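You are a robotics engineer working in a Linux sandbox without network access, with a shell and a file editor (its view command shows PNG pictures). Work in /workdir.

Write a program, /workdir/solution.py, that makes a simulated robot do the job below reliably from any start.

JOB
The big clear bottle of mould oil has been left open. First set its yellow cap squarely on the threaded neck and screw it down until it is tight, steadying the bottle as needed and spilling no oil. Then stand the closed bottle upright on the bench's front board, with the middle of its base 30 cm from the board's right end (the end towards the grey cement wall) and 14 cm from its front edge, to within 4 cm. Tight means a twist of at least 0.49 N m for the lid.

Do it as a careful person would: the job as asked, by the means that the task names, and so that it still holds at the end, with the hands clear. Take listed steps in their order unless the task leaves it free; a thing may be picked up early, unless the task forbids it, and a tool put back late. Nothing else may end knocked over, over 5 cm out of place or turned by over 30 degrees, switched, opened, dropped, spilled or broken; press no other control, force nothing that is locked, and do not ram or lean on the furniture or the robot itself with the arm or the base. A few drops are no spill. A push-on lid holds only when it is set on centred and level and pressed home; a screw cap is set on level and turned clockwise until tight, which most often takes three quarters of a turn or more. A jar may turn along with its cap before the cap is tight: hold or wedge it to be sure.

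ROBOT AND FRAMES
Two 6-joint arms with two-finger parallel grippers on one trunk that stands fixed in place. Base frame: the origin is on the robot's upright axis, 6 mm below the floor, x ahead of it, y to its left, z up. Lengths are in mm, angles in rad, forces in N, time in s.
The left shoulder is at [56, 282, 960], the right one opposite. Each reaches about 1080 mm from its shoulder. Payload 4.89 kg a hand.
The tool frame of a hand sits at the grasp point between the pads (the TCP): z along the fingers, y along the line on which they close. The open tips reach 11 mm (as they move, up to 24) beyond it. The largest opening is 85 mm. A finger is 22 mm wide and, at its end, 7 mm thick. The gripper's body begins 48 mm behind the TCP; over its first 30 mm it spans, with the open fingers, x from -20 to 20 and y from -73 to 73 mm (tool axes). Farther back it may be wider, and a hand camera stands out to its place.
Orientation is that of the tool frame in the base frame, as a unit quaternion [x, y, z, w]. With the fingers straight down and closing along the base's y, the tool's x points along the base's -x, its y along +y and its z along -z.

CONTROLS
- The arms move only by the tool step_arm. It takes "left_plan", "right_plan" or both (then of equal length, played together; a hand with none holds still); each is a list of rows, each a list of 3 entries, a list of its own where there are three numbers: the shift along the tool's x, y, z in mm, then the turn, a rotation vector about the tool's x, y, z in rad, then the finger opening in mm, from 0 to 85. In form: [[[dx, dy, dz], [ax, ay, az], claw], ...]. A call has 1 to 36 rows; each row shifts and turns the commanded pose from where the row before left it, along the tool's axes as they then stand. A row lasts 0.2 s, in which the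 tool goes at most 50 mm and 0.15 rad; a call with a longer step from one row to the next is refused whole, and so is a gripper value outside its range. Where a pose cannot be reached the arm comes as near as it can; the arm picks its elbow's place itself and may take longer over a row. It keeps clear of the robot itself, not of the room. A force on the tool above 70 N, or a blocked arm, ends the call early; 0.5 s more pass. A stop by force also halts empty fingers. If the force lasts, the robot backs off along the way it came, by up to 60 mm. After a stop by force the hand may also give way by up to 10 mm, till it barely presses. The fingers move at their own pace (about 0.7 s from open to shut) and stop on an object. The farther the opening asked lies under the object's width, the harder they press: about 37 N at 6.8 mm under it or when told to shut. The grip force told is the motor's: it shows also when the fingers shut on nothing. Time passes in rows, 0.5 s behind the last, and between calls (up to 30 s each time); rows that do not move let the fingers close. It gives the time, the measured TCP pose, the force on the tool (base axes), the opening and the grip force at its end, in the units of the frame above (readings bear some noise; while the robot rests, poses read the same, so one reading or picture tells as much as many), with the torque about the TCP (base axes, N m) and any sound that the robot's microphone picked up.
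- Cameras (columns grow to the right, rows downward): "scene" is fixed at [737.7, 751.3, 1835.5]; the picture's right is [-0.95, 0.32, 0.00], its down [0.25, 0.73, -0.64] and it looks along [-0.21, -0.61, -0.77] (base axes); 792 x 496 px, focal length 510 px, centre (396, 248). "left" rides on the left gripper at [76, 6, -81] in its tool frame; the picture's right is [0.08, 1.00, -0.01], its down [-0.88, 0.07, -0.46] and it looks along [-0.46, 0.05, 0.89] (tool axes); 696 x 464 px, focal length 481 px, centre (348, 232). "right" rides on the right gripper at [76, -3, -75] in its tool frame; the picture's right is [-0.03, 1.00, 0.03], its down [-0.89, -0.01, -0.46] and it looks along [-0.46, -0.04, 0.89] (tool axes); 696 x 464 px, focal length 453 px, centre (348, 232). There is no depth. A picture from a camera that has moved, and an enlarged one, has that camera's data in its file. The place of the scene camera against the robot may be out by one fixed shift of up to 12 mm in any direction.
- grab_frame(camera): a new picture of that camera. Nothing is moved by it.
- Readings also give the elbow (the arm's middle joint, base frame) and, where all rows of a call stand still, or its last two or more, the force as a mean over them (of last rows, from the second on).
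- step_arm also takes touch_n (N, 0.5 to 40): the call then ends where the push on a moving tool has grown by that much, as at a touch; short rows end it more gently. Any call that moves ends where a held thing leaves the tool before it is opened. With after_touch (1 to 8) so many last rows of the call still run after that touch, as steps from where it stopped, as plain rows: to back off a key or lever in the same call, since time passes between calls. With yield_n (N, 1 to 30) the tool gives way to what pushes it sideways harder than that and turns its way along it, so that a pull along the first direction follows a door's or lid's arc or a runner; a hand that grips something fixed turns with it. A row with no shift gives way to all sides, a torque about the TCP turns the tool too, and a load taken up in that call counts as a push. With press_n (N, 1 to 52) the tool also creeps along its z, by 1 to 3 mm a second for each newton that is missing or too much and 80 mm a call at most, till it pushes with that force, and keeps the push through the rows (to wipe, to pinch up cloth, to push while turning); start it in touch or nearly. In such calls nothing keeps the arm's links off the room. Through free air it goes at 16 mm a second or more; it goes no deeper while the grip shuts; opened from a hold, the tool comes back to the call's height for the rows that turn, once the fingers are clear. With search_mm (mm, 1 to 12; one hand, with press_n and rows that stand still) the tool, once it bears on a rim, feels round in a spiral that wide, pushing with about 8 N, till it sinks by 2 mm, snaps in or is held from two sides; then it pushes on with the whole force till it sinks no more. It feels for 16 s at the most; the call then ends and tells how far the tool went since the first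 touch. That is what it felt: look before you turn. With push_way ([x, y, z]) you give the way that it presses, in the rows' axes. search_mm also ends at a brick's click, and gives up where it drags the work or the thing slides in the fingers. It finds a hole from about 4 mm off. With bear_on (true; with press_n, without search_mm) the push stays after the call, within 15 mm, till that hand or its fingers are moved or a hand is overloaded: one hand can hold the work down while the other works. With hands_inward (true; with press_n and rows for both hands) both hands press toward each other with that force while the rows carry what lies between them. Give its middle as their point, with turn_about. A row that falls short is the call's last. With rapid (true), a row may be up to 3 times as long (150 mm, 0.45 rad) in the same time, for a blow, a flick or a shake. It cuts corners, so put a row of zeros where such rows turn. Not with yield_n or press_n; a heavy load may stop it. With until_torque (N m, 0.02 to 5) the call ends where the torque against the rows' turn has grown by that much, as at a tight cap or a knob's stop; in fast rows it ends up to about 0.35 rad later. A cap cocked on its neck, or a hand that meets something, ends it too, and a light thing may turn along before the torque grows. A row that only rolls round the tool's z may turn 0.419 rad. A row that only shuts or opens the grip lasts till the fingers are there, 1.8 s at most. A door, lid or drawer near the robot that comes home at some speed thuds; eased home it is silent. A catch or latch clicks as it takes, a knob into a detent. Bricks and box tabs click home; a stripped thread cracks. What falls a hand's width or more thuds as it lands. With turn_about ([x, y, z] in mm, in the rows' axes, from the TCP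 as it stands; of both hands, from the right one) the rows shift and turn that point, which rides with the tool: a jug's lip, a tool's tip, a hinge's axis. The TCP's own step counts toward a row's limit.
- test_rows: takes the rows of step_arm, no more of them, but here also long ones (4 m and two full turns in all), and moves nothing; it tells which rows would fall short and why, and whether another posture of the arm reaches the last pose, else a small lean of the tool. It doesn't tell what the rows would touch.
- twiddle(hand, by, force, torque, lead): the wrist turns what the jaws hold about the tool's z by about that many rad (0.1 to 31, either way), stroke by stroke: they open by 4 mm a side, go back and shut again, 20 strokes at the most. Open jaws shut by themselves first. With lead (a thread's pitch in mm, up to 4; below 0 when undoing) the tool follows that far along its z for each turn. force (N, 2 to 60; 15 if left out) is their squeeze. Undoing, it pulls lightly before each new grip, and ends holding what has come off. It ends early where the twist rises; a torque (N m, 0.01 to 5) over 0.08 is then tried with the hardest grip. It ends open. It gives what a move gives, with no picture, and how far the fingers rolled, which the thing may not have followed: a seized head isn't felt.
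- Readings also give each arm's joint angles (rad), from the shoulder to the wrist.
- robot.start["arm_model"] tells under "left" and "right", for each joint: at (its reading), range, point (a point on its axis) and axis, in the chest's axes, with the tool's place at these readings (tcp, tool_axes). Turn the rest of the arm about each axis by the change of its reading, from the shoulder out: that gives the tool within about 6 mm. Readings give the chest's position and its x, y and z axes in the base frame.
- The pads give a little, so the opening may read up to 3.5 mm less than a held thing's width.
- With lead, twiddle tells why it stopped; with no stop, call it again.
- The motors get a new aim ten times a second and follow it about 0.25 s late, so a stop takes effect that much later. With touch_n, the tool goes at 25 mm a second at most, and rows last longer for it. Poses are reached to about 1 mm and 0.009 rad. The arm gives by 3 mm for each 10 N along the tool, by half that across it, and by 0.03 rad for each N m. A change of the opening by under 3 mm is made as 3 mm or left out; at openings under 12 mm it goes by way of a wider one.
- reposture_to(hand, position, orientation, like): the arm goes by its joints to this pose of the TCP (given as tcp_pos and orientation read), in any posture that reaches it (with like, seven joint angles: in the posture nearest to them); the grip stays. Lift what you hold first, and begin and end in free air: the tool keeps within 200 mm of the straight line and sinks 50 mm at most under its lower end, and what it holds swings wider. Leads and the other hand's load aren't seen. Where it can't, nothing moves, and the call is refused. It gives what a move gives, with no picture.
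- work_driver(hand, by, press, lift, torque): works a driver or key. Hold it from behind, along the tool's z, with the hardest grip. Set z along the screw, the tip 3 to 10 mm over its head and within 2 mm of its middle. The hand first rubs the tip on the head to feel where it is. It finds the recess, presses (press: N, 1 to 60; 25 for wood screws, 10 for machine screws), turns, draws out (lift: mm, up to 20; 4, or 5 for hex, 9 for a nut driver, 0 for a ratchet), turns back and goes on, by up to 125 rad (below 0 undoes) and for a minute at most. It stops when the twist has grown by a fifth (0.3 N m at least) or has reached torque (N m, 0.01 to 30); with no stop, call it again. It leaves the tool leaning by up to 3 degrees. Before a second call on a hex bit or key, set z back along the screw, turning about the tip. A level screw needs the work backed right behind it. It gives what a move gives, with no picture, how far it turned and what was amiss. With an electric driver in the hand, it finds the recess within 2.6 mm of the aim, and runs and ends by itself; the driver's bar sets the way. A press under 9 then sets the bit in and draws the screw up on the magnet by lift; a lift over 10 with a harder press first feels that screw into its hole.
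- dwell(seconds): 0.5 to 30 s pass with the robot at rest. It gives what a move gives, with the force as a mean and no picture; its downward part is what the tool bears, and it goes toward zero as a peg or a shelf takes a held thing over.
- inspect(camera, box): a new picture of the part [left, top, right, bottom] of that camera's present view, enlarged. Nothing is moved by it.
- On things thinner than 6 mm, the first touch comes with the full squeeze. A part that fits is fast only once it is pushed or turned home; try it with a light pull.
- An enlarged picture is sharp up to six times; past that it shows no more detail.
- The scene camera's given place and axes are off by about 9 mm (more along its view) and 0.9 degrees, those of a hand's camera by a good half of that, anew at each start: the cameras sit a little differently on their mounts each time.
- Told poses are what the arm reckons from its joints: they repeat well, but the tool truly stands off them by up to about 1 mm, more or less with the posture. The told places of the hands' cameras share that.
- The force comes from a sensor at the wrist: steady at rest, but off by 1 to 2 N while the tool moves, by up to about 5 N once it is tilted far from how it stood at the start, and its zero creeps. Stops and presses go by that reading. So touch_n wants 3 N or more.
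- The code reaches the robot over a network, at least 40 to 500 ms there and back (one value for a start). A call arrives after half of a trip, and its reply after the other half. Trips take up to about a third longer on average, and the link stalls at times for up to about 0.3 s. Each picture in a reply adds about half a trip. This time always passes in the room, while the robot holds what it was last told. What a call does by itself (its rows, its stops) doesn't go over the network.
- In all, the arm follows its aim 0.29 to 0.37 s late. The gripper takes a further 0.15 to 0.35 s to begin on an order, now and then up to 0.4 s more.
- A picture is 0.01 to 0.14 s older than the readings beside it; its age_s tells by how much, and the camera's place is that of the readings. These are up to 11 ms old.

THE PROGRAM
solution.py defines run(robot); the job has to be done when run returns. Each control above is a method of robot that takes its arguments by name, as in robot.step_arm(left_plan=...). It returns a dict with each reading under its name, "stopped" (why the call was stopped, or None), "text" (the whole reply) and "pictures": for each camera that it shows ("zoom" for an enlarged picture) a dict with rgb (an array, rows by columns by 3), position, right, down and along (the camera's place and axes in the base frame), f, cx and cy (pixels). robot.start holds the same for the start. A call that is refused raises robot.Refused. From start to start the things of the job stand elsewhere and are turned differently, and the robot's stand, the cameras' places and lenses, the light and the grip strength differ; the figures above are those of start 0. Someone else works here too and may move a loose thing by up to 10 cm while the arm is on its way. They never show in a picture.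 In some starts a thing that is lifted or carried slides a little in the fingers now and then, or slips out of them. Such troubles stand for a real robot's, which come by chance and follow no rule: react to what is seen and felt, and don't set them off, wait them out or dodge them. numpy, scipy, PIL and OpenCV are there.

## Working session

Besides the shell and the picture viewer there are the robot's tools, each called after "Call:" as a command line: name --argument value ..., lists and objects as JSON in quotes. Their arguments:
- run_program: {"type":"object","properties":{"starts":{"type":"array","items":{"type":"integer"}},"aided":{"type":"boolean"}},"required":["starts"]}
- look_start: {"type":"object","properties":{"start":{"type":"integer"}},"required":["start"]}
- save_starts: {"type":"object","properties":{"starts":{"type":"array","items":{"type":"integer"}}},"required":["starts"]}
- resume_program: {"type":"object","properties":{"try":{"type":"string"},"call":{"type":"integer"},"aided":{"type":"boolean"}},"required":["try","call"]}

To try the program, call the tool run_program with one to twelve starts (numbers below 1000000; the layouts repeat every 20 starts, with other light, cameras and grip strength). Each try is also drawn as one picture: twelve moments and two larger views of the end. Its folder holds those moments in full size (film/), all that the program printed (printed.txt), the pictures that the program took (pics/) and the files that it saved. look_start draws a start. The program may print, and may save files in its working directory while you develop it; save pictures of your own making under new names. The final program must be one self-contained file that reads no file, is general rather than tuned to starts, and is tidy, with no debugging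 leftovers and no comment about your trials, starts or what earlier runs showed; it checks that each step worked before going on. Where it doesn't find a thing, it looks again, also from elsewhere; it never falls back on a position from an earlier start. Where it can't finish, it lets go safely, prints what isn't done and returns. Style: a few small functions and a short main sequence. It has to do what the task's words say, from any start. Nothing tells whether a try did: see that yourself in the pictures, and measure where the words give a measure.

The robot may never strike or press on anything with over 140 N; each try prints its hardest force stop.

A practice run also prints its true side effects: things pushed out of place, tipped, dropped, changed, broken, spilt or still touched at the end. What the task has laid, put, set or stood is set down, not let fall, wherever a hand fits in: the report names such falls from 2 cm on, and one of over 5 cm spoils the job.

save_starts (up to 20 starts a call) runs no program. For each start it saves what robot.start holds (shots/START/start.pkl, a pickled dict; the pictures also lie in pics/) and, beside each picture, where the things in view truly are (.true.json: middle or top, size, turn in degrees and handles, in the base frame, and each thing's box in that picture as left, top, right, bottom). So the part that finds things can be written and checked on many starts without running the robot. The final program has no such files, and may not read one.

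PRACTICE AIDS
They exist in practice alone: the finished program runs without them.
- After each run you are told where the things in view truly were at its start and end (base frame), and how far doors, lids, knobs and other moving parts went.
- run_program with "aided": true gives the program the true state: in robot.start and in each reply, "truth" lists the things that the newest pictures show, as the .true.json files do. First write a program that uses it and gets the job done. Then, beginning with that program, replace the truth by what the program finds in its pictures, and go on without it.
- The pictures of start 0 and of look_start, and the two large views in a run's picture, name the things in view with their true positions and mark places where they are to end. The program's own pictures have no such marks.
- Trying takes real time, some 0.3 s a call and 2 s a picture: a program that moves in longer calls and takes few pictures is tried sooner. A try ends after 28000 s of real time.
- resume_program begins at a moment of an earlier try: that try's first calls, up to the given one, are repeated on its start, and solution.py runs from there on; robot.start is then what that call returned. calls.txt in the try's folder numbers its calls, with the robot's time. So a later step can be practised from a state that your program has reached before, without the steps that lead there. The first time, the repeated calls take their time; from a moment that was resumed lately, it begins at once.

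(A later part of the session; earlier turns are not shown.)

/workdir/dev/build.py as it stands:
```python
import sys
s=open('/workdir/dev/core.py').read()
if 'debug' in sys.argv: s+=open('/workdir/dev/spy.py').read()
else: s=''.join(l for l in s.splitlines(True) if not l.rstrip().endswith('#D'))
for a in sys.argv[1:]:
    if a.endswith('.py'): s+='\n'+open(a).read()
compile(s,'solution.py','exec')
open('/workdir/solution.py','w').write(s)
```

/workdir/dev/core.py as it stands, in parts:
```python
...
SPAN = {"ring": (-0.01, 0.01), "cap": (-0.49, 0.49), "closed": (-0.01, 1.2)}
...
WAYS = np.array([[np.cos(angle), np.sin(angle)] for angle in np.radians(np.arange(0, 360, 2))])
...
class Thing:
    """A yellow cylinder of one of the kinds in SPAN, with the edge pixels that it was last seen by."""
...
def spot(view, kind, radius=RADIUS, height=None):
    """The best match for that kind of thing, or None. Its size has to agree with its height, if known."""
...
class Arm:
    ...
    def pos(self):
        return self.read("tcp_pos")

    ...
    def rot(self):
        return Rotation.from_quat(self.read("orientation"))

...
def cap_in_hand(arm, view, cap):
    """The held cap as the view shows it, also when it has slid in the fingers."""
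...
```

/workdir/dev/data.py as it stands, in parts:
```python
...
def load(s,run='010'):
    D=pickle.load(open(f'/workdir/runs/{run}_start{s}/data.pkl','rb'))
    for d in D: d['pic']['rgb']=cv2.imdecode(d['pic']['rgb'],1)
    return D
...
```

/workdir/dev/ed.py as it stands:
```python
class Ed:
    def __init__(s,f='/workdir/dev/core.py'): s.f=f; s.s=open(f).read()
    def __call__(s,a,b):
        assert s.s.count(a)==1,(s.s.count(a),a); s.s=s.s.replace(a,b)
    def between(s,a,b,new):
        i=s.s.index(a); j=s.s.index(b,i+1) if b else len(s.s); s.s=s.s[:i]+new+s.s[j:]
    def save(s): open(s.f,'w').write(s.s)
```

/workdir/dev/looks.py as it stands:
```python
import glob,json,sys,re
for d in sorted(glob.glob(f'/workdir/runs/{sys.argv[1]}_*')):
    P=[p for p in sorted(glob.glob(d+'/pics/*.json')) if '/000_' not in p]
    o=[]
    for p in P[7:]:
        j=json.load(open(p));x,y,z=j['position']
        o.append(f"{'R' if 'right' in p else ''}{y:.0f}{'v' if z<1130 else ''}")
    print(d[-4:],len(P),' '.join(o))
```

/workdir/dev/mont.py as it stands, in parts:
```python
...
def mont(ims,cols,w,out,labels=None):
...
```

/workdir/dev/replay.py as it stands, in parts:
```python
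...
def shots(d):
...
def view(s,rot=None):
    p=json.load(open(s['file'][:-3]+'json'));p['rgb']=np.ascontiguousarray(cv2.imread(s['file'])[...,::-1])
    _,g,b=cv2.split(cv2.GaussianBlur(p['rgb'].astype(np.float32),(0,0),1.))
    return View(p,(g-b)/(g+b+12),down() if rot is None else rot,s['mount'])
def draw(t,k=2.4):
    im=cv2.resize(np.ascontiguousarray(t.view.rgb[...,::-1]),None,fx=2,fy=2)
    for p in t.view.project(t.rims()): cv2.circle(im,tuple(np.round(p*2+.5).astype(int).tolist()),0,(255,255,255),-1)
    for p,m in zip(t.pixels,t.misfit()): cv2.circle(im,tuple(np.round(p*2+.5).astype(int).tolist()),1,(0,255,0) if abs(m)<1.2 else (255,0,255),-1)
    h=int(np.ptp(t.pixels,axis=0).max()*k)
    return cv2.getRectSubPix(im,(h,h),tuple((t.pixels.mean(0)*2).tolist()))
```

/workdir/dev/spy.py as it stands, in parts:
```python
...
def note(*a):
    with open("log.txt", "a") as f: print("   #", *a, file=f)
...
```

```bash
cd /workdir && awk '{printf "%s:%s%s ", $1, $2, ($4=="grab_frame"?"G":"")}' runs/026_start3000/calls.txt | tr ' ' '\n' | sed -n 175,235p | tr '\n' ' '; echo; echo; awk '{printf "%s:%s%s ", $1, $2, ($4=="grab_frame"?"G":"")}' runs/026_start3006/calls.txt | tr ' ' '\n' | sed -n 28,115p | tr '\n' ' '; echo; ls runs/026_start3006/pics | grep png | tr '\n' ' '; cat dev/replay.py dev/mont.py
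```

```text
175:453.7 176:456.8 177:459.9 178:463.0 179:466.1 180:469.2 181:472.2 182:475.3 183:478.4 184:481.5 185:484.6 186:489.1 187:491.2 188:493.3 189:493.4G 190:493.8G 191:496.8 192:501.5 193:504.4 194:509.3 195:511.4 196:518.1 197:520.4 198:522.3 199:524.2 200:526.1 201:528.0 202:529.9 203:531.8 204:533.6 205:536.2 206:538.1 207:540.0 208:542.7 209:545.0 210:546.5 211:548.5 212:550.6 213:555.7 214:557.8 215:562.3 216:562.4G 217:564.5 218:564.5G 219:569.5 220:571.2 221:571.2G 222:579.4 223:579.4G 224:581.2 225:585.9 226:586.0G 227:587.7 228:593.4 229:593.5G 230:600.0 231:600.1G 232:605.1 233:607.8 234:609.9 235:611.3 

28:67.2 29:67.2G 30:69.0 31:73.8 32:73.8G 33:76.1 34:79.8 35:83.6 36:85.2 37:85.3G 38:87.4 39:89.2 40:91.1 41:93.9 42:97.0 43:102.2 44:106.1 45:107.7 46:107.8G 47:112.8 48:115.2 49:116.4 50:118.9 51:120.9 52:120.9G 53:125.9 54:128.3 55:129.6 56:132.2 57:134.1 58:134.2G 59:139.2 60:141.1 61:143.7 62:145.6 63:147.2 64:147.2G 65:151.9 66:153.4 67:156.0 68:157.9 69:158.0G 70:162.7 71:164.9 72:167.4 73:169.4 74:169.4G 75:174.5 76:176.5 77:179.1 78:181.1 79:181.1G 80:185.8 81:188.2 82:189.9 83:192.4 84:194.4 85:195.9 86:196.0G 87:200.7 88:203.1 89:204.8 90:207.4 91:209.3 92:209.4G 93:214.6 94:217.0 95:220.1 96:225.1 97:226.6 98:228.8 99:234.2 100:236.1 101:237.9 102:245.6 103:247.2 104:249.5 105:254.7 106:256.4 107:258.4 108:266.1 109:267.7 110:270.1 111:272.2 112:279.2 113:279.4G 114:279.8G 115:284.9 
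000_left.png 000_right.png 000_scene.png 005_left.png 008_left.png 009_left.png 012_left.png 015_left.png 018_left.png 020_right.png 024_left.png 028_left.png 032_left.png 036_left.png 039_left.png 043_left.png 050_left.png 063_left.png 070_left.png 078_left.png 085_left.png 091_left.png 097_left.png 103_left.png 112_left.png 119_left.png 144_left.png 145_left.png 154_left.png 174_left.png 175_left.png 201_right.png 204_right.png 208_right.png 210_right.png 213_right.png 217_right.png 220_right.png 237_right.png import sys,glob,json,re,cv2,numpy as np
sys.path.insert(0,'/workdir')
import solution; from solution import *
solution.note=lambda *a:None
from mont import mont
def shots(d):
    d='/workdir/runs/'+d if not d.startswith('/') else d
    P=[p for p in sorted(glob.glob(d+'/pics/*.png')) if not p.split('/')[-1].startswith('000')]
    L=open(d+'/log.txt').read().split('\n');out=[];mount={'left':np.zeros(6),'right':np.zeros(6)};tcp={};w={}
    f=lambda s:np.array(s.split(','),float)
    for l in L:
        m=re.match(r'\d+ step_ (.) t\S+ n\d+ \[(.*?)\].* w([\d.]+)/',l)
        if m: tcp[m[1]]=f(m[2]);w[m[1]]=float(m[3])
        if 'grab_' in l:
            side=re.search(r'camer=(\w+)',l)[1]
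            T={k:(f(c),int(t)) for k,c,t in re.findall(r'(oil|lid) \[(.*?)\] y\S+ t(\d+)',l)}
            out.append(dict(file=P[len(out)],side=side,mount=mount.get(side),tcp=tcp.get(side[0]),w=w.get(side[0]),T=T,notes=[],n=int(l.split()[0])))
        elif '# calib' in l: mount[out[-1]['side']]=np.array(re.search(r'\[(.*?)\]',l)[1].split(),float)
        elif '#' in l and out: out[-1]['notes'].append(l)
    return out
def view(s,rot=None):
    p=json.load(open(s['file'][:-3]+'json'));p['rgb']=np.ascontiguousarray(cv2.imread(s['file'])[...,::-1])
    _,g,b=cv2.split(cv2.GaussianBlur(p['rgb'].astype(np.float32),(0,0),1.))
    return View(p,(g-b)/(g+b+12),down() if rot is None else rot,s['mount'])
def draw(t,k=2.4):
    im=cv2.resize(np.ascontiguousarray(t.view.rgb[...,::-1]),None,fx=2,fy=2)
    for p in t.view.project(t.rims()): cv2.circle(im,tuple(np.round(p*2+.5).astype(int).tolist()),0,(255,255,255),-1)
    for p,m in zip(t.pixels,t.misfit()): cv2.circle(im,tuple(np.round(p*2+.5).astype(int).tolist()),1,(0,255,0) if abs(m)<1.2 else (255,0,255),-1)
    h=int(np.ptp(t.pixels,axis=0).max()*k)
    return cv2.getRectSubPix(im,(h,h),tuple((t.pixels.mean(0)*2).tolist()))
import cv2,sys,numpy as np
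def mont(ims,cols,w,out,labels=None):
    L=[]
    for k,i in enumerate(ims):
        if isinstance(i,str): i=cv2.imread(i)
        h=int(i.shape[0]*w/i.shape[1]); i=cv2.resize(i,(w,h),interpolation=cv2.INTER_AREA if w<i.shape[1] else cv2.INTER_CUBIC)
        cv2.putText(i,str(labels[k] if labels else k),(4,16),0,.55,(0,255,0),1)
        L.append(i)
    h=max(i.shape[0] for i in L)
    L=[np.pad(i,((0,h-i.shape[0]),(0,0),(0,0))) for i in L]
    while len(L)%cols: L.append(L[0]*0)
    cv2.imwrite(out,np.vstack([np.hstack(L[r:r+cols]) for r in range(0,len(L),cols)]))
if __name__=='__main__':
    mont(sys.argv[4:],int(sys.argv[2]),int(sys.argv[3]),sys.argv[1],[s.split('/')[-1] for s in sys.argv[4:]])
```

```bash
cd /workdir && cat > solution.py <<'E'
def run(robot):
    s = robot.start
    print({k: s[k] for k in s if k.endswith(("torque","width","tcp_pos"))})
    r = robot.grab_frame(camera="left")
    print([ (t['name'], t.get('centre'), t.get('yaw'), t.get('tilt')) for t in r.get("truth", [])][:3])
E
cd runs/026_start3006/pics && python3 /workdir/dev/mont.py /workdir/dev/a.png 3 520 039_left.png 043_left.png 050_left.png 063_left.png 091_left.png 119_left.png
```

```text
(no output)
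```

Call:
resume_program --try "026_start3000" --call 207 --aided true

```text
start 3000: the program ran to its end; ended at 540 s after 1 calls; force stops 0; side effects: oil bottle is still touched; oil bottle/cap is still touched; picture: runs/030_start3000/film.png
truly, at the start (base frame, mm): oil bottle middle [658.0, 486.0, 954.0], turned -85.0 degrees; right of the front board top [666.0, -445.0, 806.0], turned -88.0 degrees
truly, at the end (base frame, mm): oil bottle middle [632.0, 2.0, 954.0], turned -147.0 degrees; right of the front board top [666.0, -445.0, 806.0], turned -88.0 degrees; lid middle [632.0, 2.0, 1095.0], turned 98.0 degrees; front cornice mould middle [839.0, 217.0, 822.0], turned -88.0 degrees
{'left_tcp_pos': [631.6, 0.4, 1107.6], 'left_ft_torque': [-0.04, 0.02, 0.82], 'left_grip_width': 38.8, 'right_tcp_pos': [625.2, -6.0, 1076.3], 'right_ft_torque': [0.09, -0.11, -0.43], 'right_grip_width': 59.2}
[('oil bottle', [632.0, 2.0, 954.0], -147.0, 0), ('right of the front board', None, -88.0, None), ('lid', [632.0, 2.0, 1095.0], 98.0, 0)]
```

Call:
resume_program --try "026_start3006" --call 49 --aided true

```text
start 3006: the program ran to its end; ended at 116 s after 1 calls; force stops 0; side effects: oil bottle/cap is still touched; picture: runs/031_start3006/film.png
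truly, at the start (base frame, mm): oil bottle middle [662.0, 469.0, 926.0], turned -117.0 degrees; right of the front board top [676.0, -361.0, 785.0], turned -87.0 degrees
truly, at the end (base frame, mm): oil bottle middle [662.0, 469.0, 926.0], turned -117.0 degrees; right of the front board top [676.0, -361.0, 785.0], turned -87.0 degrees; lid middle [664.0, 470.0, 1077.0], turned -79.0 degrees; front cornice mould middle [841.0, 284.0, 801.0], turned -87.0 degrees
{'left_tcp_pos': [663.6, 470.2, 1084.0], 'left_ft_torque': [0.0, -0.03, -0.02], 'left_grip_width': 36.7, 'right_tcp_pos': [489.4, -540.4, 1245.1], 'right_ft_torque': [0.01, -0.01, 0.0], 'right_grip_width': 85.1}
[('oil bottle', [662.0, 469.0, 926.0], -117.0, 0), ('right of the front board', None, -87.0, None), ('lid', [664.0, 470.0, 1077.0], -79.0, 0)]
```

View /workdir/dev/a.png

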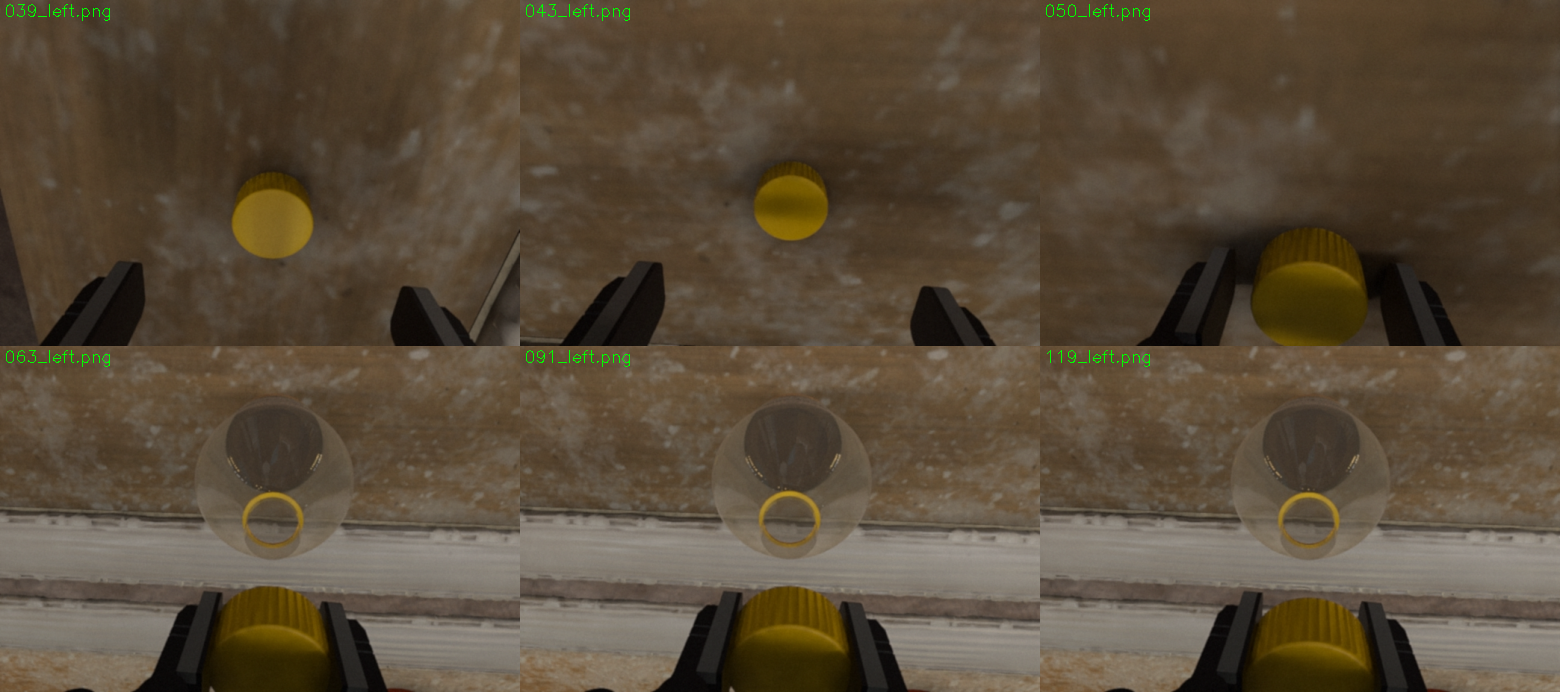

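```bash
cd /workdir && python3 dev/build.py debug && cat > dev/t14.py <<'E'
from replay import *
import solution
d='/workdir/runs/026_start3006/pics/'
j0=json.load(open(d+'000_left.json'));print(j0)
S=shots('029_start3006')
s=[s for s in S if s['side']=='left' and s['w'] and s['w']<45][0]
j=json.load(open(s['file'][:-3]+'json'))
off=np.array(j['position'])-s['tcp'];mount=s['mount'];print(off,mount,s['T'])
class A: pass
solution.note=lambda *a:print('   ',*a) if a[0]=='lean' else None
ims=[]
for f in [s['file']]+[d+f'{n:03d}_left.png' for n in (63,70,78,85,91,97,103,112,119)]:
    v=view(dict(file=f,mount=mount));a=A();a.pos=np.array(v.picture['position'])-off
    h=cap_in_hand(a,v,Thing('cap',a.pos,18.9))
    r=spot(v,'ring',18.8,1049.)
    print(f[-12:],a.pos.round(1),(h.pos-a.pos).round(1),h.axis.round(2),r.pos.round(1))
    ims.append(draw(h))
mont(ims,5,310,'/workdir/dev/a.png')
E
cd dev && python3 t14.py
```

```text
{'position': [420.8, 335.5, 1328.5], 'right': [-0.068, 0.9967, -0.0455], 'down': [0.9126, 0.0806, 0.401], 'along': [0.4033, -0.0142, -0.915], 'f': 431.0, 'cx': 348.0, 'cy': 232.0, 'age_s': 0.047}
[-81.2  -4.3  77.9] [-0.7 -2.   5.8 -0.1  4.5 -6.6] {'oil': (array([662., 469., 926.]), 0), 'lid': (array([ 663.,  469., 1144.]), 0)}
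    lean [-0.3 -0.3] 0.85 0.82 [  0.2   0.1 -14.2]
063_left.png [ 662.4  469.3 1157.6] [  0.2   0.1 -14.2] [0. 0. 1.] [ 661.6  469.2 1049. ]
    lean [-13.3   1.5] 0.79 0.81 [-2.1 -1.5 -3.9]
063_left.png [ 662.9  470.5 1158.1] [-2.1 -1.5 -3.9] [0. 0. 1.] [ 661.5  469.3 1049. ]
    lean [-13.3   1.4] 0.82 0.81 [-2.1 -0.8 -4. ]
070_left.png [ 663.1  471.3 1158. ] [-2.1 -0.8 -4. ] [0. 0. 1.] [ 661.5  469.2 1049. ]
    lean [-11.9   2.3] 0.81 0.83 [-2.4 -0.7 -3.5]
078_left.png [ 663.6  469.5 1157.8] [-2.4 -0.7 -3.5] [0. 0. 1.] [ 661.5  469.1 1049. ]
    lean [-11.6   1. ] 0.85 0.82 [-2.2 -0.7 -4.1]
085_left.png [ 662.9  469.7 1157.7] [-2.2 -0.7 -4.1] [0. 0. 1.] [ 661.5  469.2 1049. ]
    lean [-7.9  0.6] 0.77 0.79 [-2.4 -1.3 -3.9]
091_left.png [ 664.3  472.4 1157.5] [-2.4 -1.3 -3.9] [0. 0. 1.] [ 661.5  469.3 1049. ]
    lean [-13.3   1.4] 0.78 0.79 [-2.7 -0.7 -3.7]
097_left.png [ 664.3  469.8 1158.5] [-2.7 -0.7 -3.7] [0. 0. 1.] [ 661.8  469.2 1049. ]
    lean [-8.   0.2] 0.76 0.79 [-2.6 -0.7 -4.1]
103_left.png [ 665.4  469.5 1158.2] [-2.6 -0.7 -4.1] [0. 0. 1.] [ 661.4  469.1 1049. ]
    lean [-11.7   2.4] 0.87 0.87 [-2.3 -0.6 -0.8]
112_left.png [ 663.   469.3 1158. ] [-2.3 -0.6 -0.8] [0. 0. 1.] [ 661.5  469.  1049. ]
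    lean [-11.9   2.5] 0.85 0.84 [-2.2 -0.4  1.8]
119_left.png [ 663.   471.4 1157.9] [-2.2 -0.4  1.8] [0. 0. 1.] [ 661.4  469.2 1049. ]
```

View /workdir/dev/a.png

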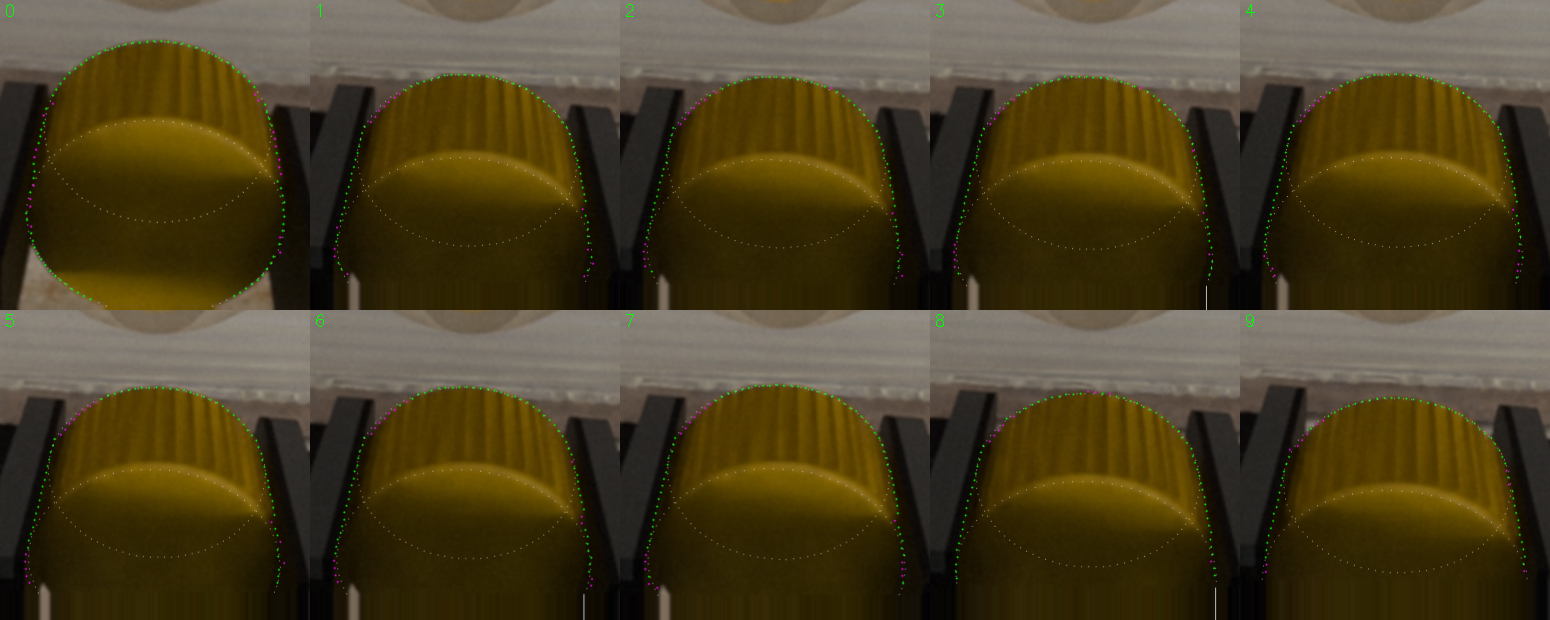

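```bash
cd /workdir && python3 - <<'E'
import glob,re,numpy as np
n=0;ys=[]
for f in sorted(glob.glob('runs/0[12]*/log.txt')):
    if int(f[5:8])<14: continue
    S=[l for l in open(f) if 'SEAT' in l]
    if not S: continue
    try: v=[[np.array(x.split(),float) for x in re.findall(r'\[(.*?)\]',l)] for l in S]
    except: continue
    n+=1; ys.append(v[0][1])
    if len(S)>1 or abs(v[0][1][2]-23.4)>2 or abs(v[0][1][0])>1: print(f[5:-8],' | '.join(f"{a[0]} {a[1]} {a[2]}" for a in v))
ys=np.array(ys);print(n,np.percentile(ys,[0,10,50,90,100],axis=0))
E
```

```text
014_start16 [0. 0.] [-0.9 -0.1 21.1] [ -0.2  -0.6 -15.2]
014_start23 [0. 0.] [-7.3 -1.1 19.5] [0.2 0.  1.1]
014_start28 [0. 0.] [-0.9 -0.2 24.5] [-0.3 -0.8 -0.1] | [0. 0.] [-0.5  0.1 24.4] [-0.1 -0.6  0.1] | [0.8 0. ] [-0.8  0.1 24.9] [  0.7  -0.4 -12.8]
014_start33 [0. 0.] [-0.8  0.6 24.1] [-0.6  0.1  0.4] | [0. 0.] [-0.7  0.1 24.1] [-0.2 -0.3  0.2] | [0.8 0. ] [-0.8  0.3 24. ] [  0.5   0.3 -11.5]
014_start34 [0. 0.] [-1.1  0.1 24.7] [-0.2 -0.8 -0.2] | [0. 0.] [-0.6  0.5 24.2] [-0.7  0.1  0.4] | [0.8 0. ] [-0.9  0.2 24.4] [  0.8  -0.4 -11.2]
015_start35 [0. 0.] [ 0.1  0.3 23.5] [-0.  -0.1 15. ] | [0. 0.] [ 0.   0.3 23.6] [ -0.3  -0.8 -11.3]
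015_start36 [0. 0.] [-1.5 -0.2 24.1] [ -0.1   0.6 -12.5]
015_start38 [0. 0.] [ 0.4  0.  15.2] [ -0.1   0.  -11.5]
015_start39 [0. 0.] [-1.1  0.  25.2] [ -0.2  -0.2 -12.6]
015_start43 [0. 0.] [-0.2  0.1 24. ] [-0.4  0.7  0.6] | [0. 0.] [ 0.1 -0.2 24. ] [ -0.1   0.1 -11.4]
015_start45 [0. 0.] [-0.5 -0.1 24.9] [-0.4 -0.1 -0.9] | [0. 0.] [-0.9  0.2 24.8] [ 0.1 -0.3 -0.7] | [0.8 0. ] [-0.6 -0.  24.8] [ -0.6  -0.1 -12.8]
016_start47 [0. 0.] [ 0.2 -0.  10.6] [  0.2   0.7 -11.3]
016_start49 [0. 0.] [-0.  -0.2 20.7] [  1.    0.7 -11.6]
016_start52 [0. 0.] [-1.3  0.2 24.5] [-0.2  0.  -0.1] | [0. 0.] [-1.   0.  24.4] [  0.2  -0.7 -10.8]
016_start53 [0. 0.] [-1.5  0.1 24.4] [-0.1 -0.6  0.2] | [0. 0.] [-1.2 -0.2 24.3] [-0.6 -0.5  0.5] | [0.8 0. ] [-1.7  0.4 24.3] [ -0.5   0.1 -14.1]
016_start55 [0. 0.] [-0.6  0.4 24. ] [-0.4  0.1  1. ] | [0. 0.] [-0.6  0.2 24.3] [  0.3   0.1 -11.6]
016_start57 [0. 0.] [ 0.2  0.2 17.5] [  0.1  -0.1 -11.5]
018_start1 [0. 0.] [-0.6  0.2 19. ] [ -0.   -0.5 -11. ]
018_start13 [0. 0.] [-0.2  0.1 23.8] [-0.4 -0.9  0.2] | [0. 0.] [-0.2  0.1 23.5] [ -0.1   0.5 -11.3]
018_start8 [0. 0.] [-1.1 -0.1 23.9] [-0.1  0.3  0.1] | [0. 0.] [-1.2 -0.4 24. ] [  0.2   0.1 -12.2]
018_start9 [0. 0.] [-0.3  0.9 24.3] [-0.5 -0.4  0.6] | [0. 0.] [-0.7  0.7 24.4] [ 0.3 -0.1  0.5] | [0.8 0. ] [-0.9  0.6 24.1] [  0.4  -0.  -11. ]
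019_start0 [0. 0.] [-0.4  3.5 17.5] [ 0.1  0.3 11.8] | [0. 0.] [-0.4  3.2 17.6] [ 0.1  0.2 11.7] | [0.8 0. ] [-0.2  3.  17.7] [-0.8  0.5 10.5] | [0.  0.8] [-0.   3.5 17.5] [-0.3  0.4 11.8] | [-0.8  0. ] [-0.6  3.5 17.9] [-0.2  0.2 11.5] | [-0.  -0.8] [-0.5  3.3 17.9] [ 0.3  0.7 11.3] | [1. 1.] [-0.5  3.5 17.6] [0.2 0.5 0.9] | [-1.  1.] [-0.   3.4 17.5] [-0.4  0.2  9.9] | [-1. -1.] [-0.1  3.1 17.7] [ 0.1 -0.  12. ] | [ 1. -1.] [ 8.1  1.4 -0.1] [-0.9  0.1 24.9] | [0. 0.] [-0.8  0.2 24.2] [-0.3  0.   0.5] | [0. 0.] [-1.   0.3 24.2] [ -0.6   0.2 -12.1]
019_start1 [0. 0.] [-0.7 -0.  20.1] [-0.4 -0.2  0.1] | [0. 0.] [-0.5  0.1 19.7] [ -0.3  -0.7 -10.5]
019_start5 [0. 0.] [ 6.2  2.1 15.4] [-0.8  0.  13.2] | [0. 0.] [ 5.9 -0.  18.3] [-0.2 -0.1 -5.5]
019_start9 [0. 0.] [-0.7  0.3 24.4] [-0.1 -0.6  0.5] | [0. 0.] [-0.1  0.6 22.7] [ 0.2  0.1 -9.9]
020_start23 [0. 0.] [ 0.2 -0.  37.6] [ -0.7  -0.6 -10.5]
021_start11 [0. 0.] [-0.5 -0.1 24. ] [-0.7  0.3  0.8] | [0. 0.] [ 0.1 -0.1 23.6] [ 0.3 -0.  -9.7]
021_start12 [0. 0.] [-1.6  0.1 21.6] [  0.1  -0.2 -10.5]
021_start6 [0. 0.] [-1.6  0.  24.7] [-0.1 -0.3  0.2] | [0. 0.] [-1.2 -0.1 24.2] [ -0.1  -1.5 -11.7]
021_start7 [0. 0.] [5.2 0.2 8.3] [ 0.1  0.4 17.5] | [0. 0.] [-0.2  0.2 23.9] [  0.2  -1.  -10.3]
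023_start1002 [0. 0.] [-0.9  0.1 18.2] [ 0.1 -0.5 -3.2] | [0. 0.] [-1.  -0.1 12.6] [ -0.1   0.  -12.9]
023_start1004 [0. 0.] [-1.3  0.3 23.4] [ 0.1  0.2 -2.6] | [0. 0.] [-1.4  0.  20.4] [-0.1  0.7  0.4] | [0.8 0. ] [-1.5  0.2 20.5] [ 0.7 -0.5 -1.4] | [0.  0.8] [-1.1  0.2 18.3] [-0.   0.2  0.6] | [-0.8  0. ] [-1.3  0.1 18.3] [0.2 0.3 0.7] | [-0.  -0.8] [-1.1  0.1 18.5] [  0.6   0.2 -11.5]
024_start1004 [0. 0.] [-0.3  0.1 19.1] [  0.3   0.  -10.7]
024_start73 [0. 0.] [-0.2 -0.1 17.8] [  0.2   0.  -10.6]
024_start76 [0. 0.] [ 0.1  0.1 23.6] [ 0.5 -0.7  1.5] | [0. 0.] [ 0.   0.1 23.4] [ -0.5   0.5 -10.9]
029_start2019 [0. 0.] [ 0.3 -0.3 20.9] [ -0.2  -0.1 -10.9]
029_start3000 [0. 0.] [ 0.5  0.2 23.2] [ 0.1 -0.2  1.6] | [0. 0.] [-0.   0.3 23.6] [  0.3   0.2 -11. ]
029_start3005 [0. 0.] [ 0.9 -0.2 36.7] [ -0.5  -0.5 -10.7]
029_start3007 [0. 0.] [ 0.3  0.2 37.5] [-0.7 -1.   0.8] | [0. 0.] [ 0.2  0.3 37.4] [  0.2   0.  -10.8]
82 [[-7.3  -1.1   8.3 ]
 [-1.1  -0.2  19.01]
 [-0.3   0.1  23.75]
 [ 0.4   0.39 24.69]
 [ 6.2   3.5  37.6 ]]
```

```bash
cd /workdir && python3 - <<'E'
import sys; sys.path.insert(0,'dev')
from ed import Ed
e=Ed()
e('''    for nudge in [(0, 0), (0, 0), *WAYS[::45] * 0.8, *WAYS[22::45] * 1.4]:''','''    for nudge in NUDGES:''')
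e('''        lip = arm.rot.inv().apply(held.pos + SPAN["cap"][0] * held.radius * held.axis - arm.pos)
''','''        lip = arm.rot.inv().apply(held.pos + SPAN["cap"][0] * held.radius * held.axis - arm.pos)
        lip[1] = 0.0    # the pads centre the cap between them
''')
e('''
UP, STILL =''','''
# Offsets at which to try the cap on the neck; its place in the fingers is least sure along the line of sight.
NUDGES = (0, 0), (0, 0), (0.9, 0), (-0.9, 0), (1.8, 0), (-1.8, 0), (0, 0.9), (0, -0.9)

UP, STILL =''')
e.save()
E
python3 dev/build.py && awk 'length>120' solution.py; wc -l solution.py; grep -c "note(" solution.py; cp solution.py dev/final_v3.py
```

```text
678 solution.py
0
```

Call:
run_program --starts '[4010,4011,4012,4013,4014,4015,4016,4017,4018,4019]'

```text
start 4010: the program ran to its end; ended at 436 s after 161 calls; force stops 0; side effects: none; picture: runs/032_start4010/film.png
truly, at the start (base frame, mm): oil bottle middle [649.0, 494.0, 945.0], turned -63.0 degrees; right of the front board top [670.0, -388.0, 794.0], turned -88.0 degrees
truly, at the end (base frame, mm): oil bottle middle [667.0, -358.0, 945.0], turned -121.0 degrees; right of the front board top [670.0, -388.0, 794.0], turned -88.0 degrees; lid middle [667.0, -358.0, 1090.0], turned -177.0 degrees
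The cap is tight and the bottle stands at its place.

start 4011: the program ran to its end; ended at 433 s after 153 calls; force stops 0; side effects: none; picture: runs/032_start4011/film.png
truly, at the start (base frame, mm): oil bottle middle [724.0, 431.0, 957.0], turned 63.0 degrees; right of the front board top [625.0, -539.0, 805.0], turned -97.0 degrees
truly, at the end (base frame, mm): oil bottle middle [625.0, -503.0, 957.0], turned 127.0 degrees; right of the front board top [625.0, -539.0, 805.0], turned -97.0 degrees; lid middle [625.0, -503.0, 1101.0], turned 154.0 degrees
The cap is tight and the bottle stands at its place.

start 4012: the program ran to its end; ended at 405 s after 147 calls; force stops 0; side effects: none; picture: runs/032_start4012/film.png
truly, at the start (base frame, mm): oil bottle middle [623.0, 456.0, 950.0], turned 42.0 degrees; right of the front board top [606.0, -428.0, 805.0], turned -89.0 degrees
truly, at the end (base frame, mm): oil bottle middle [607.0, -397.0, 950.0], turned 83.0 degrees; lid middle [607.0, -397.0, 1089.0], turned 165.0 degrees
The cap is tight and the bottle stands at its place.

start 4013: the program ran to its end; ended at 443 s after 175 calls; force stops 0; side effects: none; picture: runs/032_start4013/film.png
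truly, at the start (base frame, mm): oil bottle middle [530.0, 510.0, 922.0], turned -5.0 degrees; right of the front board top [658.0, -396.0, 777.0], turned -85.0 degrees; lid middle [614.0, 152.0, 787.0], turned -87.0 degrees
truly, at the end (base frame, mm): oil bottle middle [660.0, -353.0, 922.0], turned -9.0 degrees; right of the front board top [658.0, -396.0, 777.0], turned -85.0 degrees; lid middle [660.0, -353.0, 1062.0], turned -175.0 degrees
The cap is tight and the bottle stands at its place.

start 4014: the program ran to its end; ended at 387 s after 143 calls; force stops 0; side effects: none; picture: runs/032_start4014/film.png
truly, at the start (base frame, mm): oil bottle middle [661.0, 452.0, 967.0], turned 121.0 degrees; right of the front board top [573.0, -462.0, 822.0], turned -94.0 degrees
truly, at the end (base frame, mm): oil bottle middle [576.0, -435.0, 967.0], turned 113.0 degrees; right of the front board top [573.0, -462.0, 822.0], turned -94.0 degrees; lid middle [576.0, -435.0, 1105.0], turned 156.0 degrees
The cap is tight and the bottle stands at its place.

start 4015: the program ran to its end; ended at 417 s after 147 calls; force stops 0; side effects: none; picture: runs/032_start4015/film.png
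truly, at the start (base frame, mm): oil bottle middle [614.0, 496.0, 926.0], turned -32.0 degrees; right of the front board top [685.0, -417.0, 776.0], turned -84.0 degrees
truly, at the end (base frame, mm): oil bottle middle [680.0, -379.0, 926.0], turned -52.0 degrees; right of the front board top [685.0, -417.0, 776.0], turned -84.0 degrees; lid middle [680.0, -379.0, 1069.0], turned 166.0 degrees
The cap is tight and the bottle stands at its place.

start 4016: the program ran to its end; ended at 417 s after 150 calls; force stops 0; side effects: none; picture: runs/032_start4016/film.png
truly, at the start (base frame, mm): oil bottle middle [589.0, 622.0, 972.0], turned 168.0 degrees; right of the front board top [650.0, -384.0, 815.0], turned -84.0 degrees
truly, at the end (base frame, mm): oil bottle middle [645.0, -357.0, 972.0], turned 161.0 degrees; right of the front board top [650.0, -384.0, 815.0], turned -84.0 degrees; lid middle [645.0, -357.0, 1122.0], turned -171.0 degrees
The cap is tight and the bottle stands at its place.

start 4017: the program ran to its end; ended at 444 s after 164 calls; force stops 0; side effects: none; picture: runs/032_start4017/film.png
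truly, at the start (base frame, mm): oil bottle middle [528.0, 489.0, 972.0], turned -9.0 degrees; right of the front board top [706.0, -383.0, 815.0], turned -83.0 degrees
truly, at the end (base frame, mm): oil bottle middle [700.0, -356.0, 972.0], turned -20.0 degrees; right of the front board top [706.0, -383.0, 815.0], turned -83.0 degrees; lid middle [700.0, -356.0, 1121.0], turned -178.0 degrees
The cap is tight and the bottle stands at its place.

start 4018: the program ran to its end; ended at 395 s after 146 calls; force stops 0; side effects: none; picture: runs/032_start4018/film.png
truly, at the start (base frame, mm): oil bottle middle [554.0, 471.0, 929.0], turned 39.0 degrees; right of the front board top [679.0, -367.0, 779.0], turned -85.0 degrees
truly, at the end (base frame, mm): oil bottle middle [676.0, -331.0, 929.0], turned 23.0 degrees; right of the front board top [679.0, -367.0, 779.0], turned -85.0 degrees; lid middle [676.0, -331.0, 1072.0], turned -179.0 degrees
The cap is tight and the bottle stands at its place.

start 4019: the program ran to its end; ended at 406 s after 151 calls; force stops 0; side effects: none; picture: runs/032_start4019/film.png
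truly, at the start (base frame, mm): oil bottle middle [541.0, 522.0, 924.0], turned -65.0 degrees; right of the front board top [697.0, -368.0, 774.0], turned -85.0 degrees
truly, at the end (base frame, mm): oil bottle middle [692.0, -328.0, 924.0], turned -79.0 degrees; right of the front board top [697.0, -368.0, 774.0], turned -85.0 degrees; lid middle [692.0, -328.0, 1067.0], turned 179.0 degrees
The cap is tight and the bottle stands at its place.
```

Call:
run_program --starts '[5000,5001,5002,5003,5004,5005,5006,5007,5008,5009]'

```text
start 5000: the program ran to its end; ended at 381 s after 146 calls; force stops 0; side effects: none; picture: runs/033_start5000/film.png
truly, at the start (base frame, mm): oil bottle middle [658.0, 486.0, 954.0], turned -85.0 degrees; right of the front board top [666.0, -445.0, 806.0], turned -88.0 degrees
truly, at the end (base frame, mm): oil bottle middle [663.0, -410.0, 954.0], turned -141.0 degrees; right of the front board top [666.0, -445.0, 806.0], turned -88.0 degrees; lid middle [663.0, -410.0, 1095.0], turned 170.0 degrees
The cap is tight and the bottle stands at its place.

start 5001: the program ran to its end; ended at 395 s after 150 calls; force stops 0; side effects: none; picture: runs/033_start5001/film.png
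truly, at the start (base frame, mm): oil bottle middle [592.0, 595.0, 959.0], turned -174.0 degrees; right of the front board top [647.0, -399.0, 809.0], turned -86.0 degrees
truly, at the end (base frame, mm): oil bottle middle [645.0, -369.0, 959.0], turned -90.0 degrees; right of the front board top [647.0, -399.0, 809.0], turned -86.0 degrees; lid middle [645.0, -369.0, 1102.0], turned 172.0 degrees
The cap is tight and the bottle stands at its place.

start 5002: the program ran to its end; ended at 430 s after 152 calls; force stops 0; side effects: none; picture: runs/033_start5002/film.png
truly, at the start (base frame, mm): oil bottle middle [598.0, 549.0, 939.0], turned -64.0 degrees; right of the front board top [680.0, -407.0, 793.0], turned -89.0 degrees
truly, at the end (base frame, mm): oil bottle middle [677.0, -379.0, 939.0], turned 1.0 degrees; right of the front board top [680.0, -407.0, 793.0], turned -89.0 degrees; lid middle [677.0, -379.0, 1079.0], turned 171.0 degrees
The cap is tight and the bottle stands at its place.

start 5003: the program ran to its end; ended at 454 s after 154 calls; force stops 0; side effects: none; picture: runs/033_start5003/film.png
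truly, at the start (base frame, mm): oil bottle middle [689.0, 474.0, 943.0], turned 11.0 degrees; right of the front board top [591.0, -470.0, 790.0], turned -96.0 degrees
truly, at the end (base frame, mm): oil bottle middle [595.0, -437.0, 943.0], turned -11.0 degrees; right of the front board top [591.0, -470.0, 790.0], turned -96.0 degrees; lid middle [595.0, -437.0, 1089.0], turned 155.0 degrees
The cap is tight and the bottle stands at its place.

start 5004: the program ran to its end; ended at 395 s after 146 calls; force stops 0; side effects: none; picture: runs/033_start5004/film.png
truly, at the start (base frame, mm): oil bottle middle [676.0, 410.0, 921.0], turned 138.0 degrees; right of the front board top [603.0, -424.0, 772.0], turned -93.0 degrees
truly, at the end (base frame, mm): oil bottle middle [613.0, -380.0, 921.0], turned 112.0 degrees; right of the front board top [603.0, -424.0, 772.0], turned -93.0 degrees; lid middle [613.0, -380.0, 1063.0], turned 159.0 degrees
The cap is tight and the bottle stands at its place.

start 5005: the program ran to its end; ended at 469 s after 179 calls; force stops 0; side effects: none; picture: runs/033_start5005/film.png
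truly, at the start (base frame, mm): oil bottle middle [652.0, 428.0, 937.0], turned -119.0 degrees; right of the front board top [587.0, -511.0, 792.0], turned -96.0 degrees
truly, at the end (base frame, mm): oil bottle middle [590.0, -475.0, 937.0], turned -169.0 degrees; right of the front board top [587.0, -511.0, 792.0], turned -96.0 degrees; lid middle [590.0, -475.0, 1076.0], turned 177.0 degrees
The cap is tight and the bottle stands at its place.

start 5006: the program ran to its end; ended at 471 s after 165 calls; force stops 0; side effects: none; picture: runs/033_start5006/film.png
truly, at the start (base frame, mm): oil bottle middle [662.0, 469.0, 926.0], turned -117.0 degrees; right of the front board top [676.0, -361.0, 785.0], turned -87.0 degrees
truly, at the end (base frame, mm): oil bottle middle [676.0, -315.0, 926.0], turned -175.0 degrees; right of the front board top [676.0, -361.0, 785.0], turned -87.0 degrees; lid middle [676.0, -315.0, 1061.0], turned -149.0 degrees
The cap is tight and the bottle stands at its place.

start 5007: the program ran to its end; ended at 400 s after 145 calls; force stops 0; side effects: none; picture: runs/033_start5007/film.png
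truly, at the start (base frame, mm): oil bottle middle [557.0, 563.0, 943.0], turned 122.0 degrees; right of the front board top [658.0, -344.0, 791.0], turned -84.0 degrees
truly, at the end (base frame, mm): oil bottle middle [654.0, -311.0, 943.0], turned 147.0 degrees; right of the front board top [658.0, -344.0, 791.0], turned -84.0 degrees; lid middle [654.0, -311.0, 1088.0], turned -171.0 degrees
The cap is tight and the bottle stands at its place.

start 5008: the program ran to its end; ended at 392 s after 151 calls; force stops 0; side effects: none; picture: runs/033_start5008/film.png
truly, at the start (base frame, mm): oil bottle middle [633.0, 377.0, 962.0], turned 69.0 degrees; right of the front board top [662.0, -479.0, 809.0], turned -90.0 degrees
truly, at the end (base frame, mm): oil bottle middle [659.0, -447.0, 962.0], turned 38.0 degrees; right of the front board top [662.0, -479.0, 809.0], turned -90.0 degrees; lid middle [659.0, -447.0, 1108.0], turned 161.0 degrees
The cap is tight and the bottle stands at its place.

start 5009: the program ran to its end; ended at 671 s after 223 calls; force stops 0; side effects: none; picture: runs/033_start5009/film.png
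truly, at the start (base frame, mm): oil bottle middle [718.0, 483.0, 926.0], turned 178.0 degrees; right of the front board top [656.0, -478.0, 777.0], turned -94.0 degrees
truly, at the end (base frame, mm): oil bottle middle [661.0, -440.0, 926.0], turned 158.0 degrees; right of the front board top [656.0, -478.0, 777.0], turned -94.0 degrees; lid middle [661.0, -440.0, 1068.0], turned 26.0 degrees
The cap is tight and the bottle stands at its place.
```

```bash
cd /workdir && python3 dev/looks.py 032; python3 dev/looks.py 033; cd dev && python3 - <<'E'
import glob,cv2
from mont import mont
for r,o in (('032','a.png'),('033','b.png')):
    D=sorted(glob.glob(f'/workdir/runs/{r}_*'))
    mont([cv2.imread(d+'/film.png')[600:,:640] for d in D],4,480,o,[d[-4:] for d in D])
E
awk '{printf "%s:%s%s ", $1, $2, ($4=="grab_frame"?"G":"")}' /workdir/runs/033_start5009/calls.txt | tr ' ' '\n' | sed -n 36,200p | tr '\n' ' '
```

```text
4010 29 95 157v 156v 72v 245v 156v 156v 490 492 486 352 297 -2 -2 R-0 R2 R-74 R81 R3 R-541 R0 R-356
4011 27 113 18v 18v -70v 100v 16v 17v 433 433 433 0 0 R4 R3 R-86 R86 R4 R-534 R4 R-499
4012 27 94 138v 139v 63v 218v 137v 137v 453 451 454 -4 -4 R5 R8 R-75 R80 R6 R-538 R3 R-393
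4013 35 94 156v 157v 70v 233v 154v 155v 512 95 212v 210v 127v 290v 211v 212v 513 513 513 3 3 R-4 R-7 R-85 R75 R-7 R-542 R-5 R-356
4014 27 108 102v 103v 25v 176v 102v 103v 454 454 454 1 1 R7 R4 R-85 R83 R5 R-534 R6 R-429
4015 27 89 110v 110v 29v 192v 110v 111v 495 495 495 0 3 R6 R12 R-71 R93 R13 R-537 R8 R-375
4016 27 92 188v 188v 109v 260v 188v 188v 626 625 625 2 2 R-5 R-7 R-83 R74 R-8 R-543 R-4 R-359
4017 30 86 171v 170v 88v 254v 170v 171v 487 486 486 449 490 468 -3 -3 R-1 R6 R-70 R83 R7 R-541 R-0 R-356
4018 27 97 178v 178v 97v 248v 178v 179v 478 477 477 7 7 R1 R5 R-80 R87 R4 R-539 R3 R-328
4019 28 R-542 88 156v 159v 80v 241v 158v 159v 519 519 519 -2 -2 R-4 R2 R-76 R82 R1 R-541 R-3 R-332
5000 27 94 110v 113v 34v 192v 112v 112v 484 485 485 -1 -1 R-4 R-10 R-86 R76 R-8 R-542 R-6 R-415
5001 27 95 175v 174v 93v 251v 175v 175v 599 598 598 5 5 R1 R0 R-85 R81 R-0 R-539 R-0 R-370
5002 27 93 142v 144v 67v 226v 144v 144v 545 546 546 -5 -5 R-6 R-3 R-79 R82 R-2 R-543 R-6 R-380
5003 28 112 74v 75v -10v 156v 75v 76v 476 477 477 2 2 R2 R-1 R-81 R78 R-1 R-540 R-0 R-13 R-436
5004 27 103 114v 114v 41v 193v 114v 114v 406 407 407 -3 -3 R7 R10 R-83 R89 R9 R-535 R7 R-374
5005 37 R-497 109 37v 38v -38v 118v 39v 41v 428 109 131v 131v 54v 210v 131v 132v 427 427 427 0 0 R3 R1 R-79 R74 R2 R-537 R-498 R2 R-473
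5006 29 98 187v 186v 107v 258v 186v 186v 474 474 472 429 505 4 4 R1 R-0 R-83 R83 R0 R-541 R0 R-320
5007 27 88 213v 212v 133v 294v 212v 212v 562 563 563 -1 -1 R-2 R-1 R-84 R82 R-1 R-540 R-1 R-313
5008 28 103 70v 67v -15v 144v 70v 68v 382 382 382 382 5 5 R-4 R-7 R-80 R74 R-8 R-545 R-6 R-450
5009 40 106 46v 49v -31v 131v 49v 49v 483 105 107 122v 106 123v 106 121v 120v 42v 203v 122v 121v 480 482 482 -1 -1 R-5 R3 R-76 R87 R1 R-545 R-6 R-444
36:97.9 37:99.7 38:100.1G 39:102.6 40:104.6 41:108.7 42:111.7 43:115.2 44:117.9 45:120.7 46:123.8 47:126.4 48:126.8G 49:128.9 50:133.7 51:134.2G 52:140.2 53:144.3 54:149.7 55:152.3 56:154.9 57:156.7 58:159.7 59:168.0 60:170.4 61:173.5 62:177.5 63:183.1 64:183.5G 65:187.8 66:191.6 67:192.0G 68:195.6 69:197.6 70:203.0 71:205.5 72:208.2 73:213.1 74:220.3 75:222.6 76:225.7 77:227.8 78:231.2 79:231.6G 80:236.0 81:239.6 82:240.0G 83:244.1 84:245.9 85:251.5 86:254.3 87:256.9 88:260.3 89:262.1 90:269.1 91:271.5 92:274.6 93:276.6 94:280.0 95:280.4G 96:284.8 97:288.6 98:289.0G 99:291.4 100:293.5 101:293.9G 102:299.0 103:301.5 104:301.9G 105:310.5 106:310.9G 107:313.1 108:318.2 109:318.5G 110:321.2 111:325.2 112:328.6 113:330.4 114:330.8G 115:333.4 116:335.4 117:338.6 118:341.6 119:345.2 120:350.6 121:355.0 122:356.9 123:357.3G 124:362.2 125:364.8 126:368.8 127:374.0 128:375.8 129:378.3 130:383.9 131:385.6 132:387.8 133:396.2 134:398.1 135:400.5 136:405.9 137:407.9 138:410.2 139:418.2 140:420.0 141:422.9 142:425.1 143:432.4 144:432.8G 145:433.7G 146:439.1 147:442.1 148:444.5 149:448.0 150:451.4 151:454.8 152:458.3 153:461.8 154:465.2 155:468.6 156:472.1 157:475.5 158:478.9 159:482.3 160:487.2 161:489.4 162:491.7 163:493.5 164:493.9G 165:494.7G 166:498.1 167:503.1 168:505.7 169:511.0 170:513.2 171:520.0 172:522.2 173:524.4 174:526.7 175:528.9 176:531.2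 177:533.4 178:535.6 179:537.8 180:540.6 181:543.8 182:546.4 183:548.2 184:550.8 185:553.0 186:558.6 187:561.0 188:565.8 189:566.2G 190:568.9 191:569.4G 192:574.9 193:576.8 194:577.2G 195:585.8 196:586.2G 197:588.4 198:593.5 199:593.9G 200:596.2 
```

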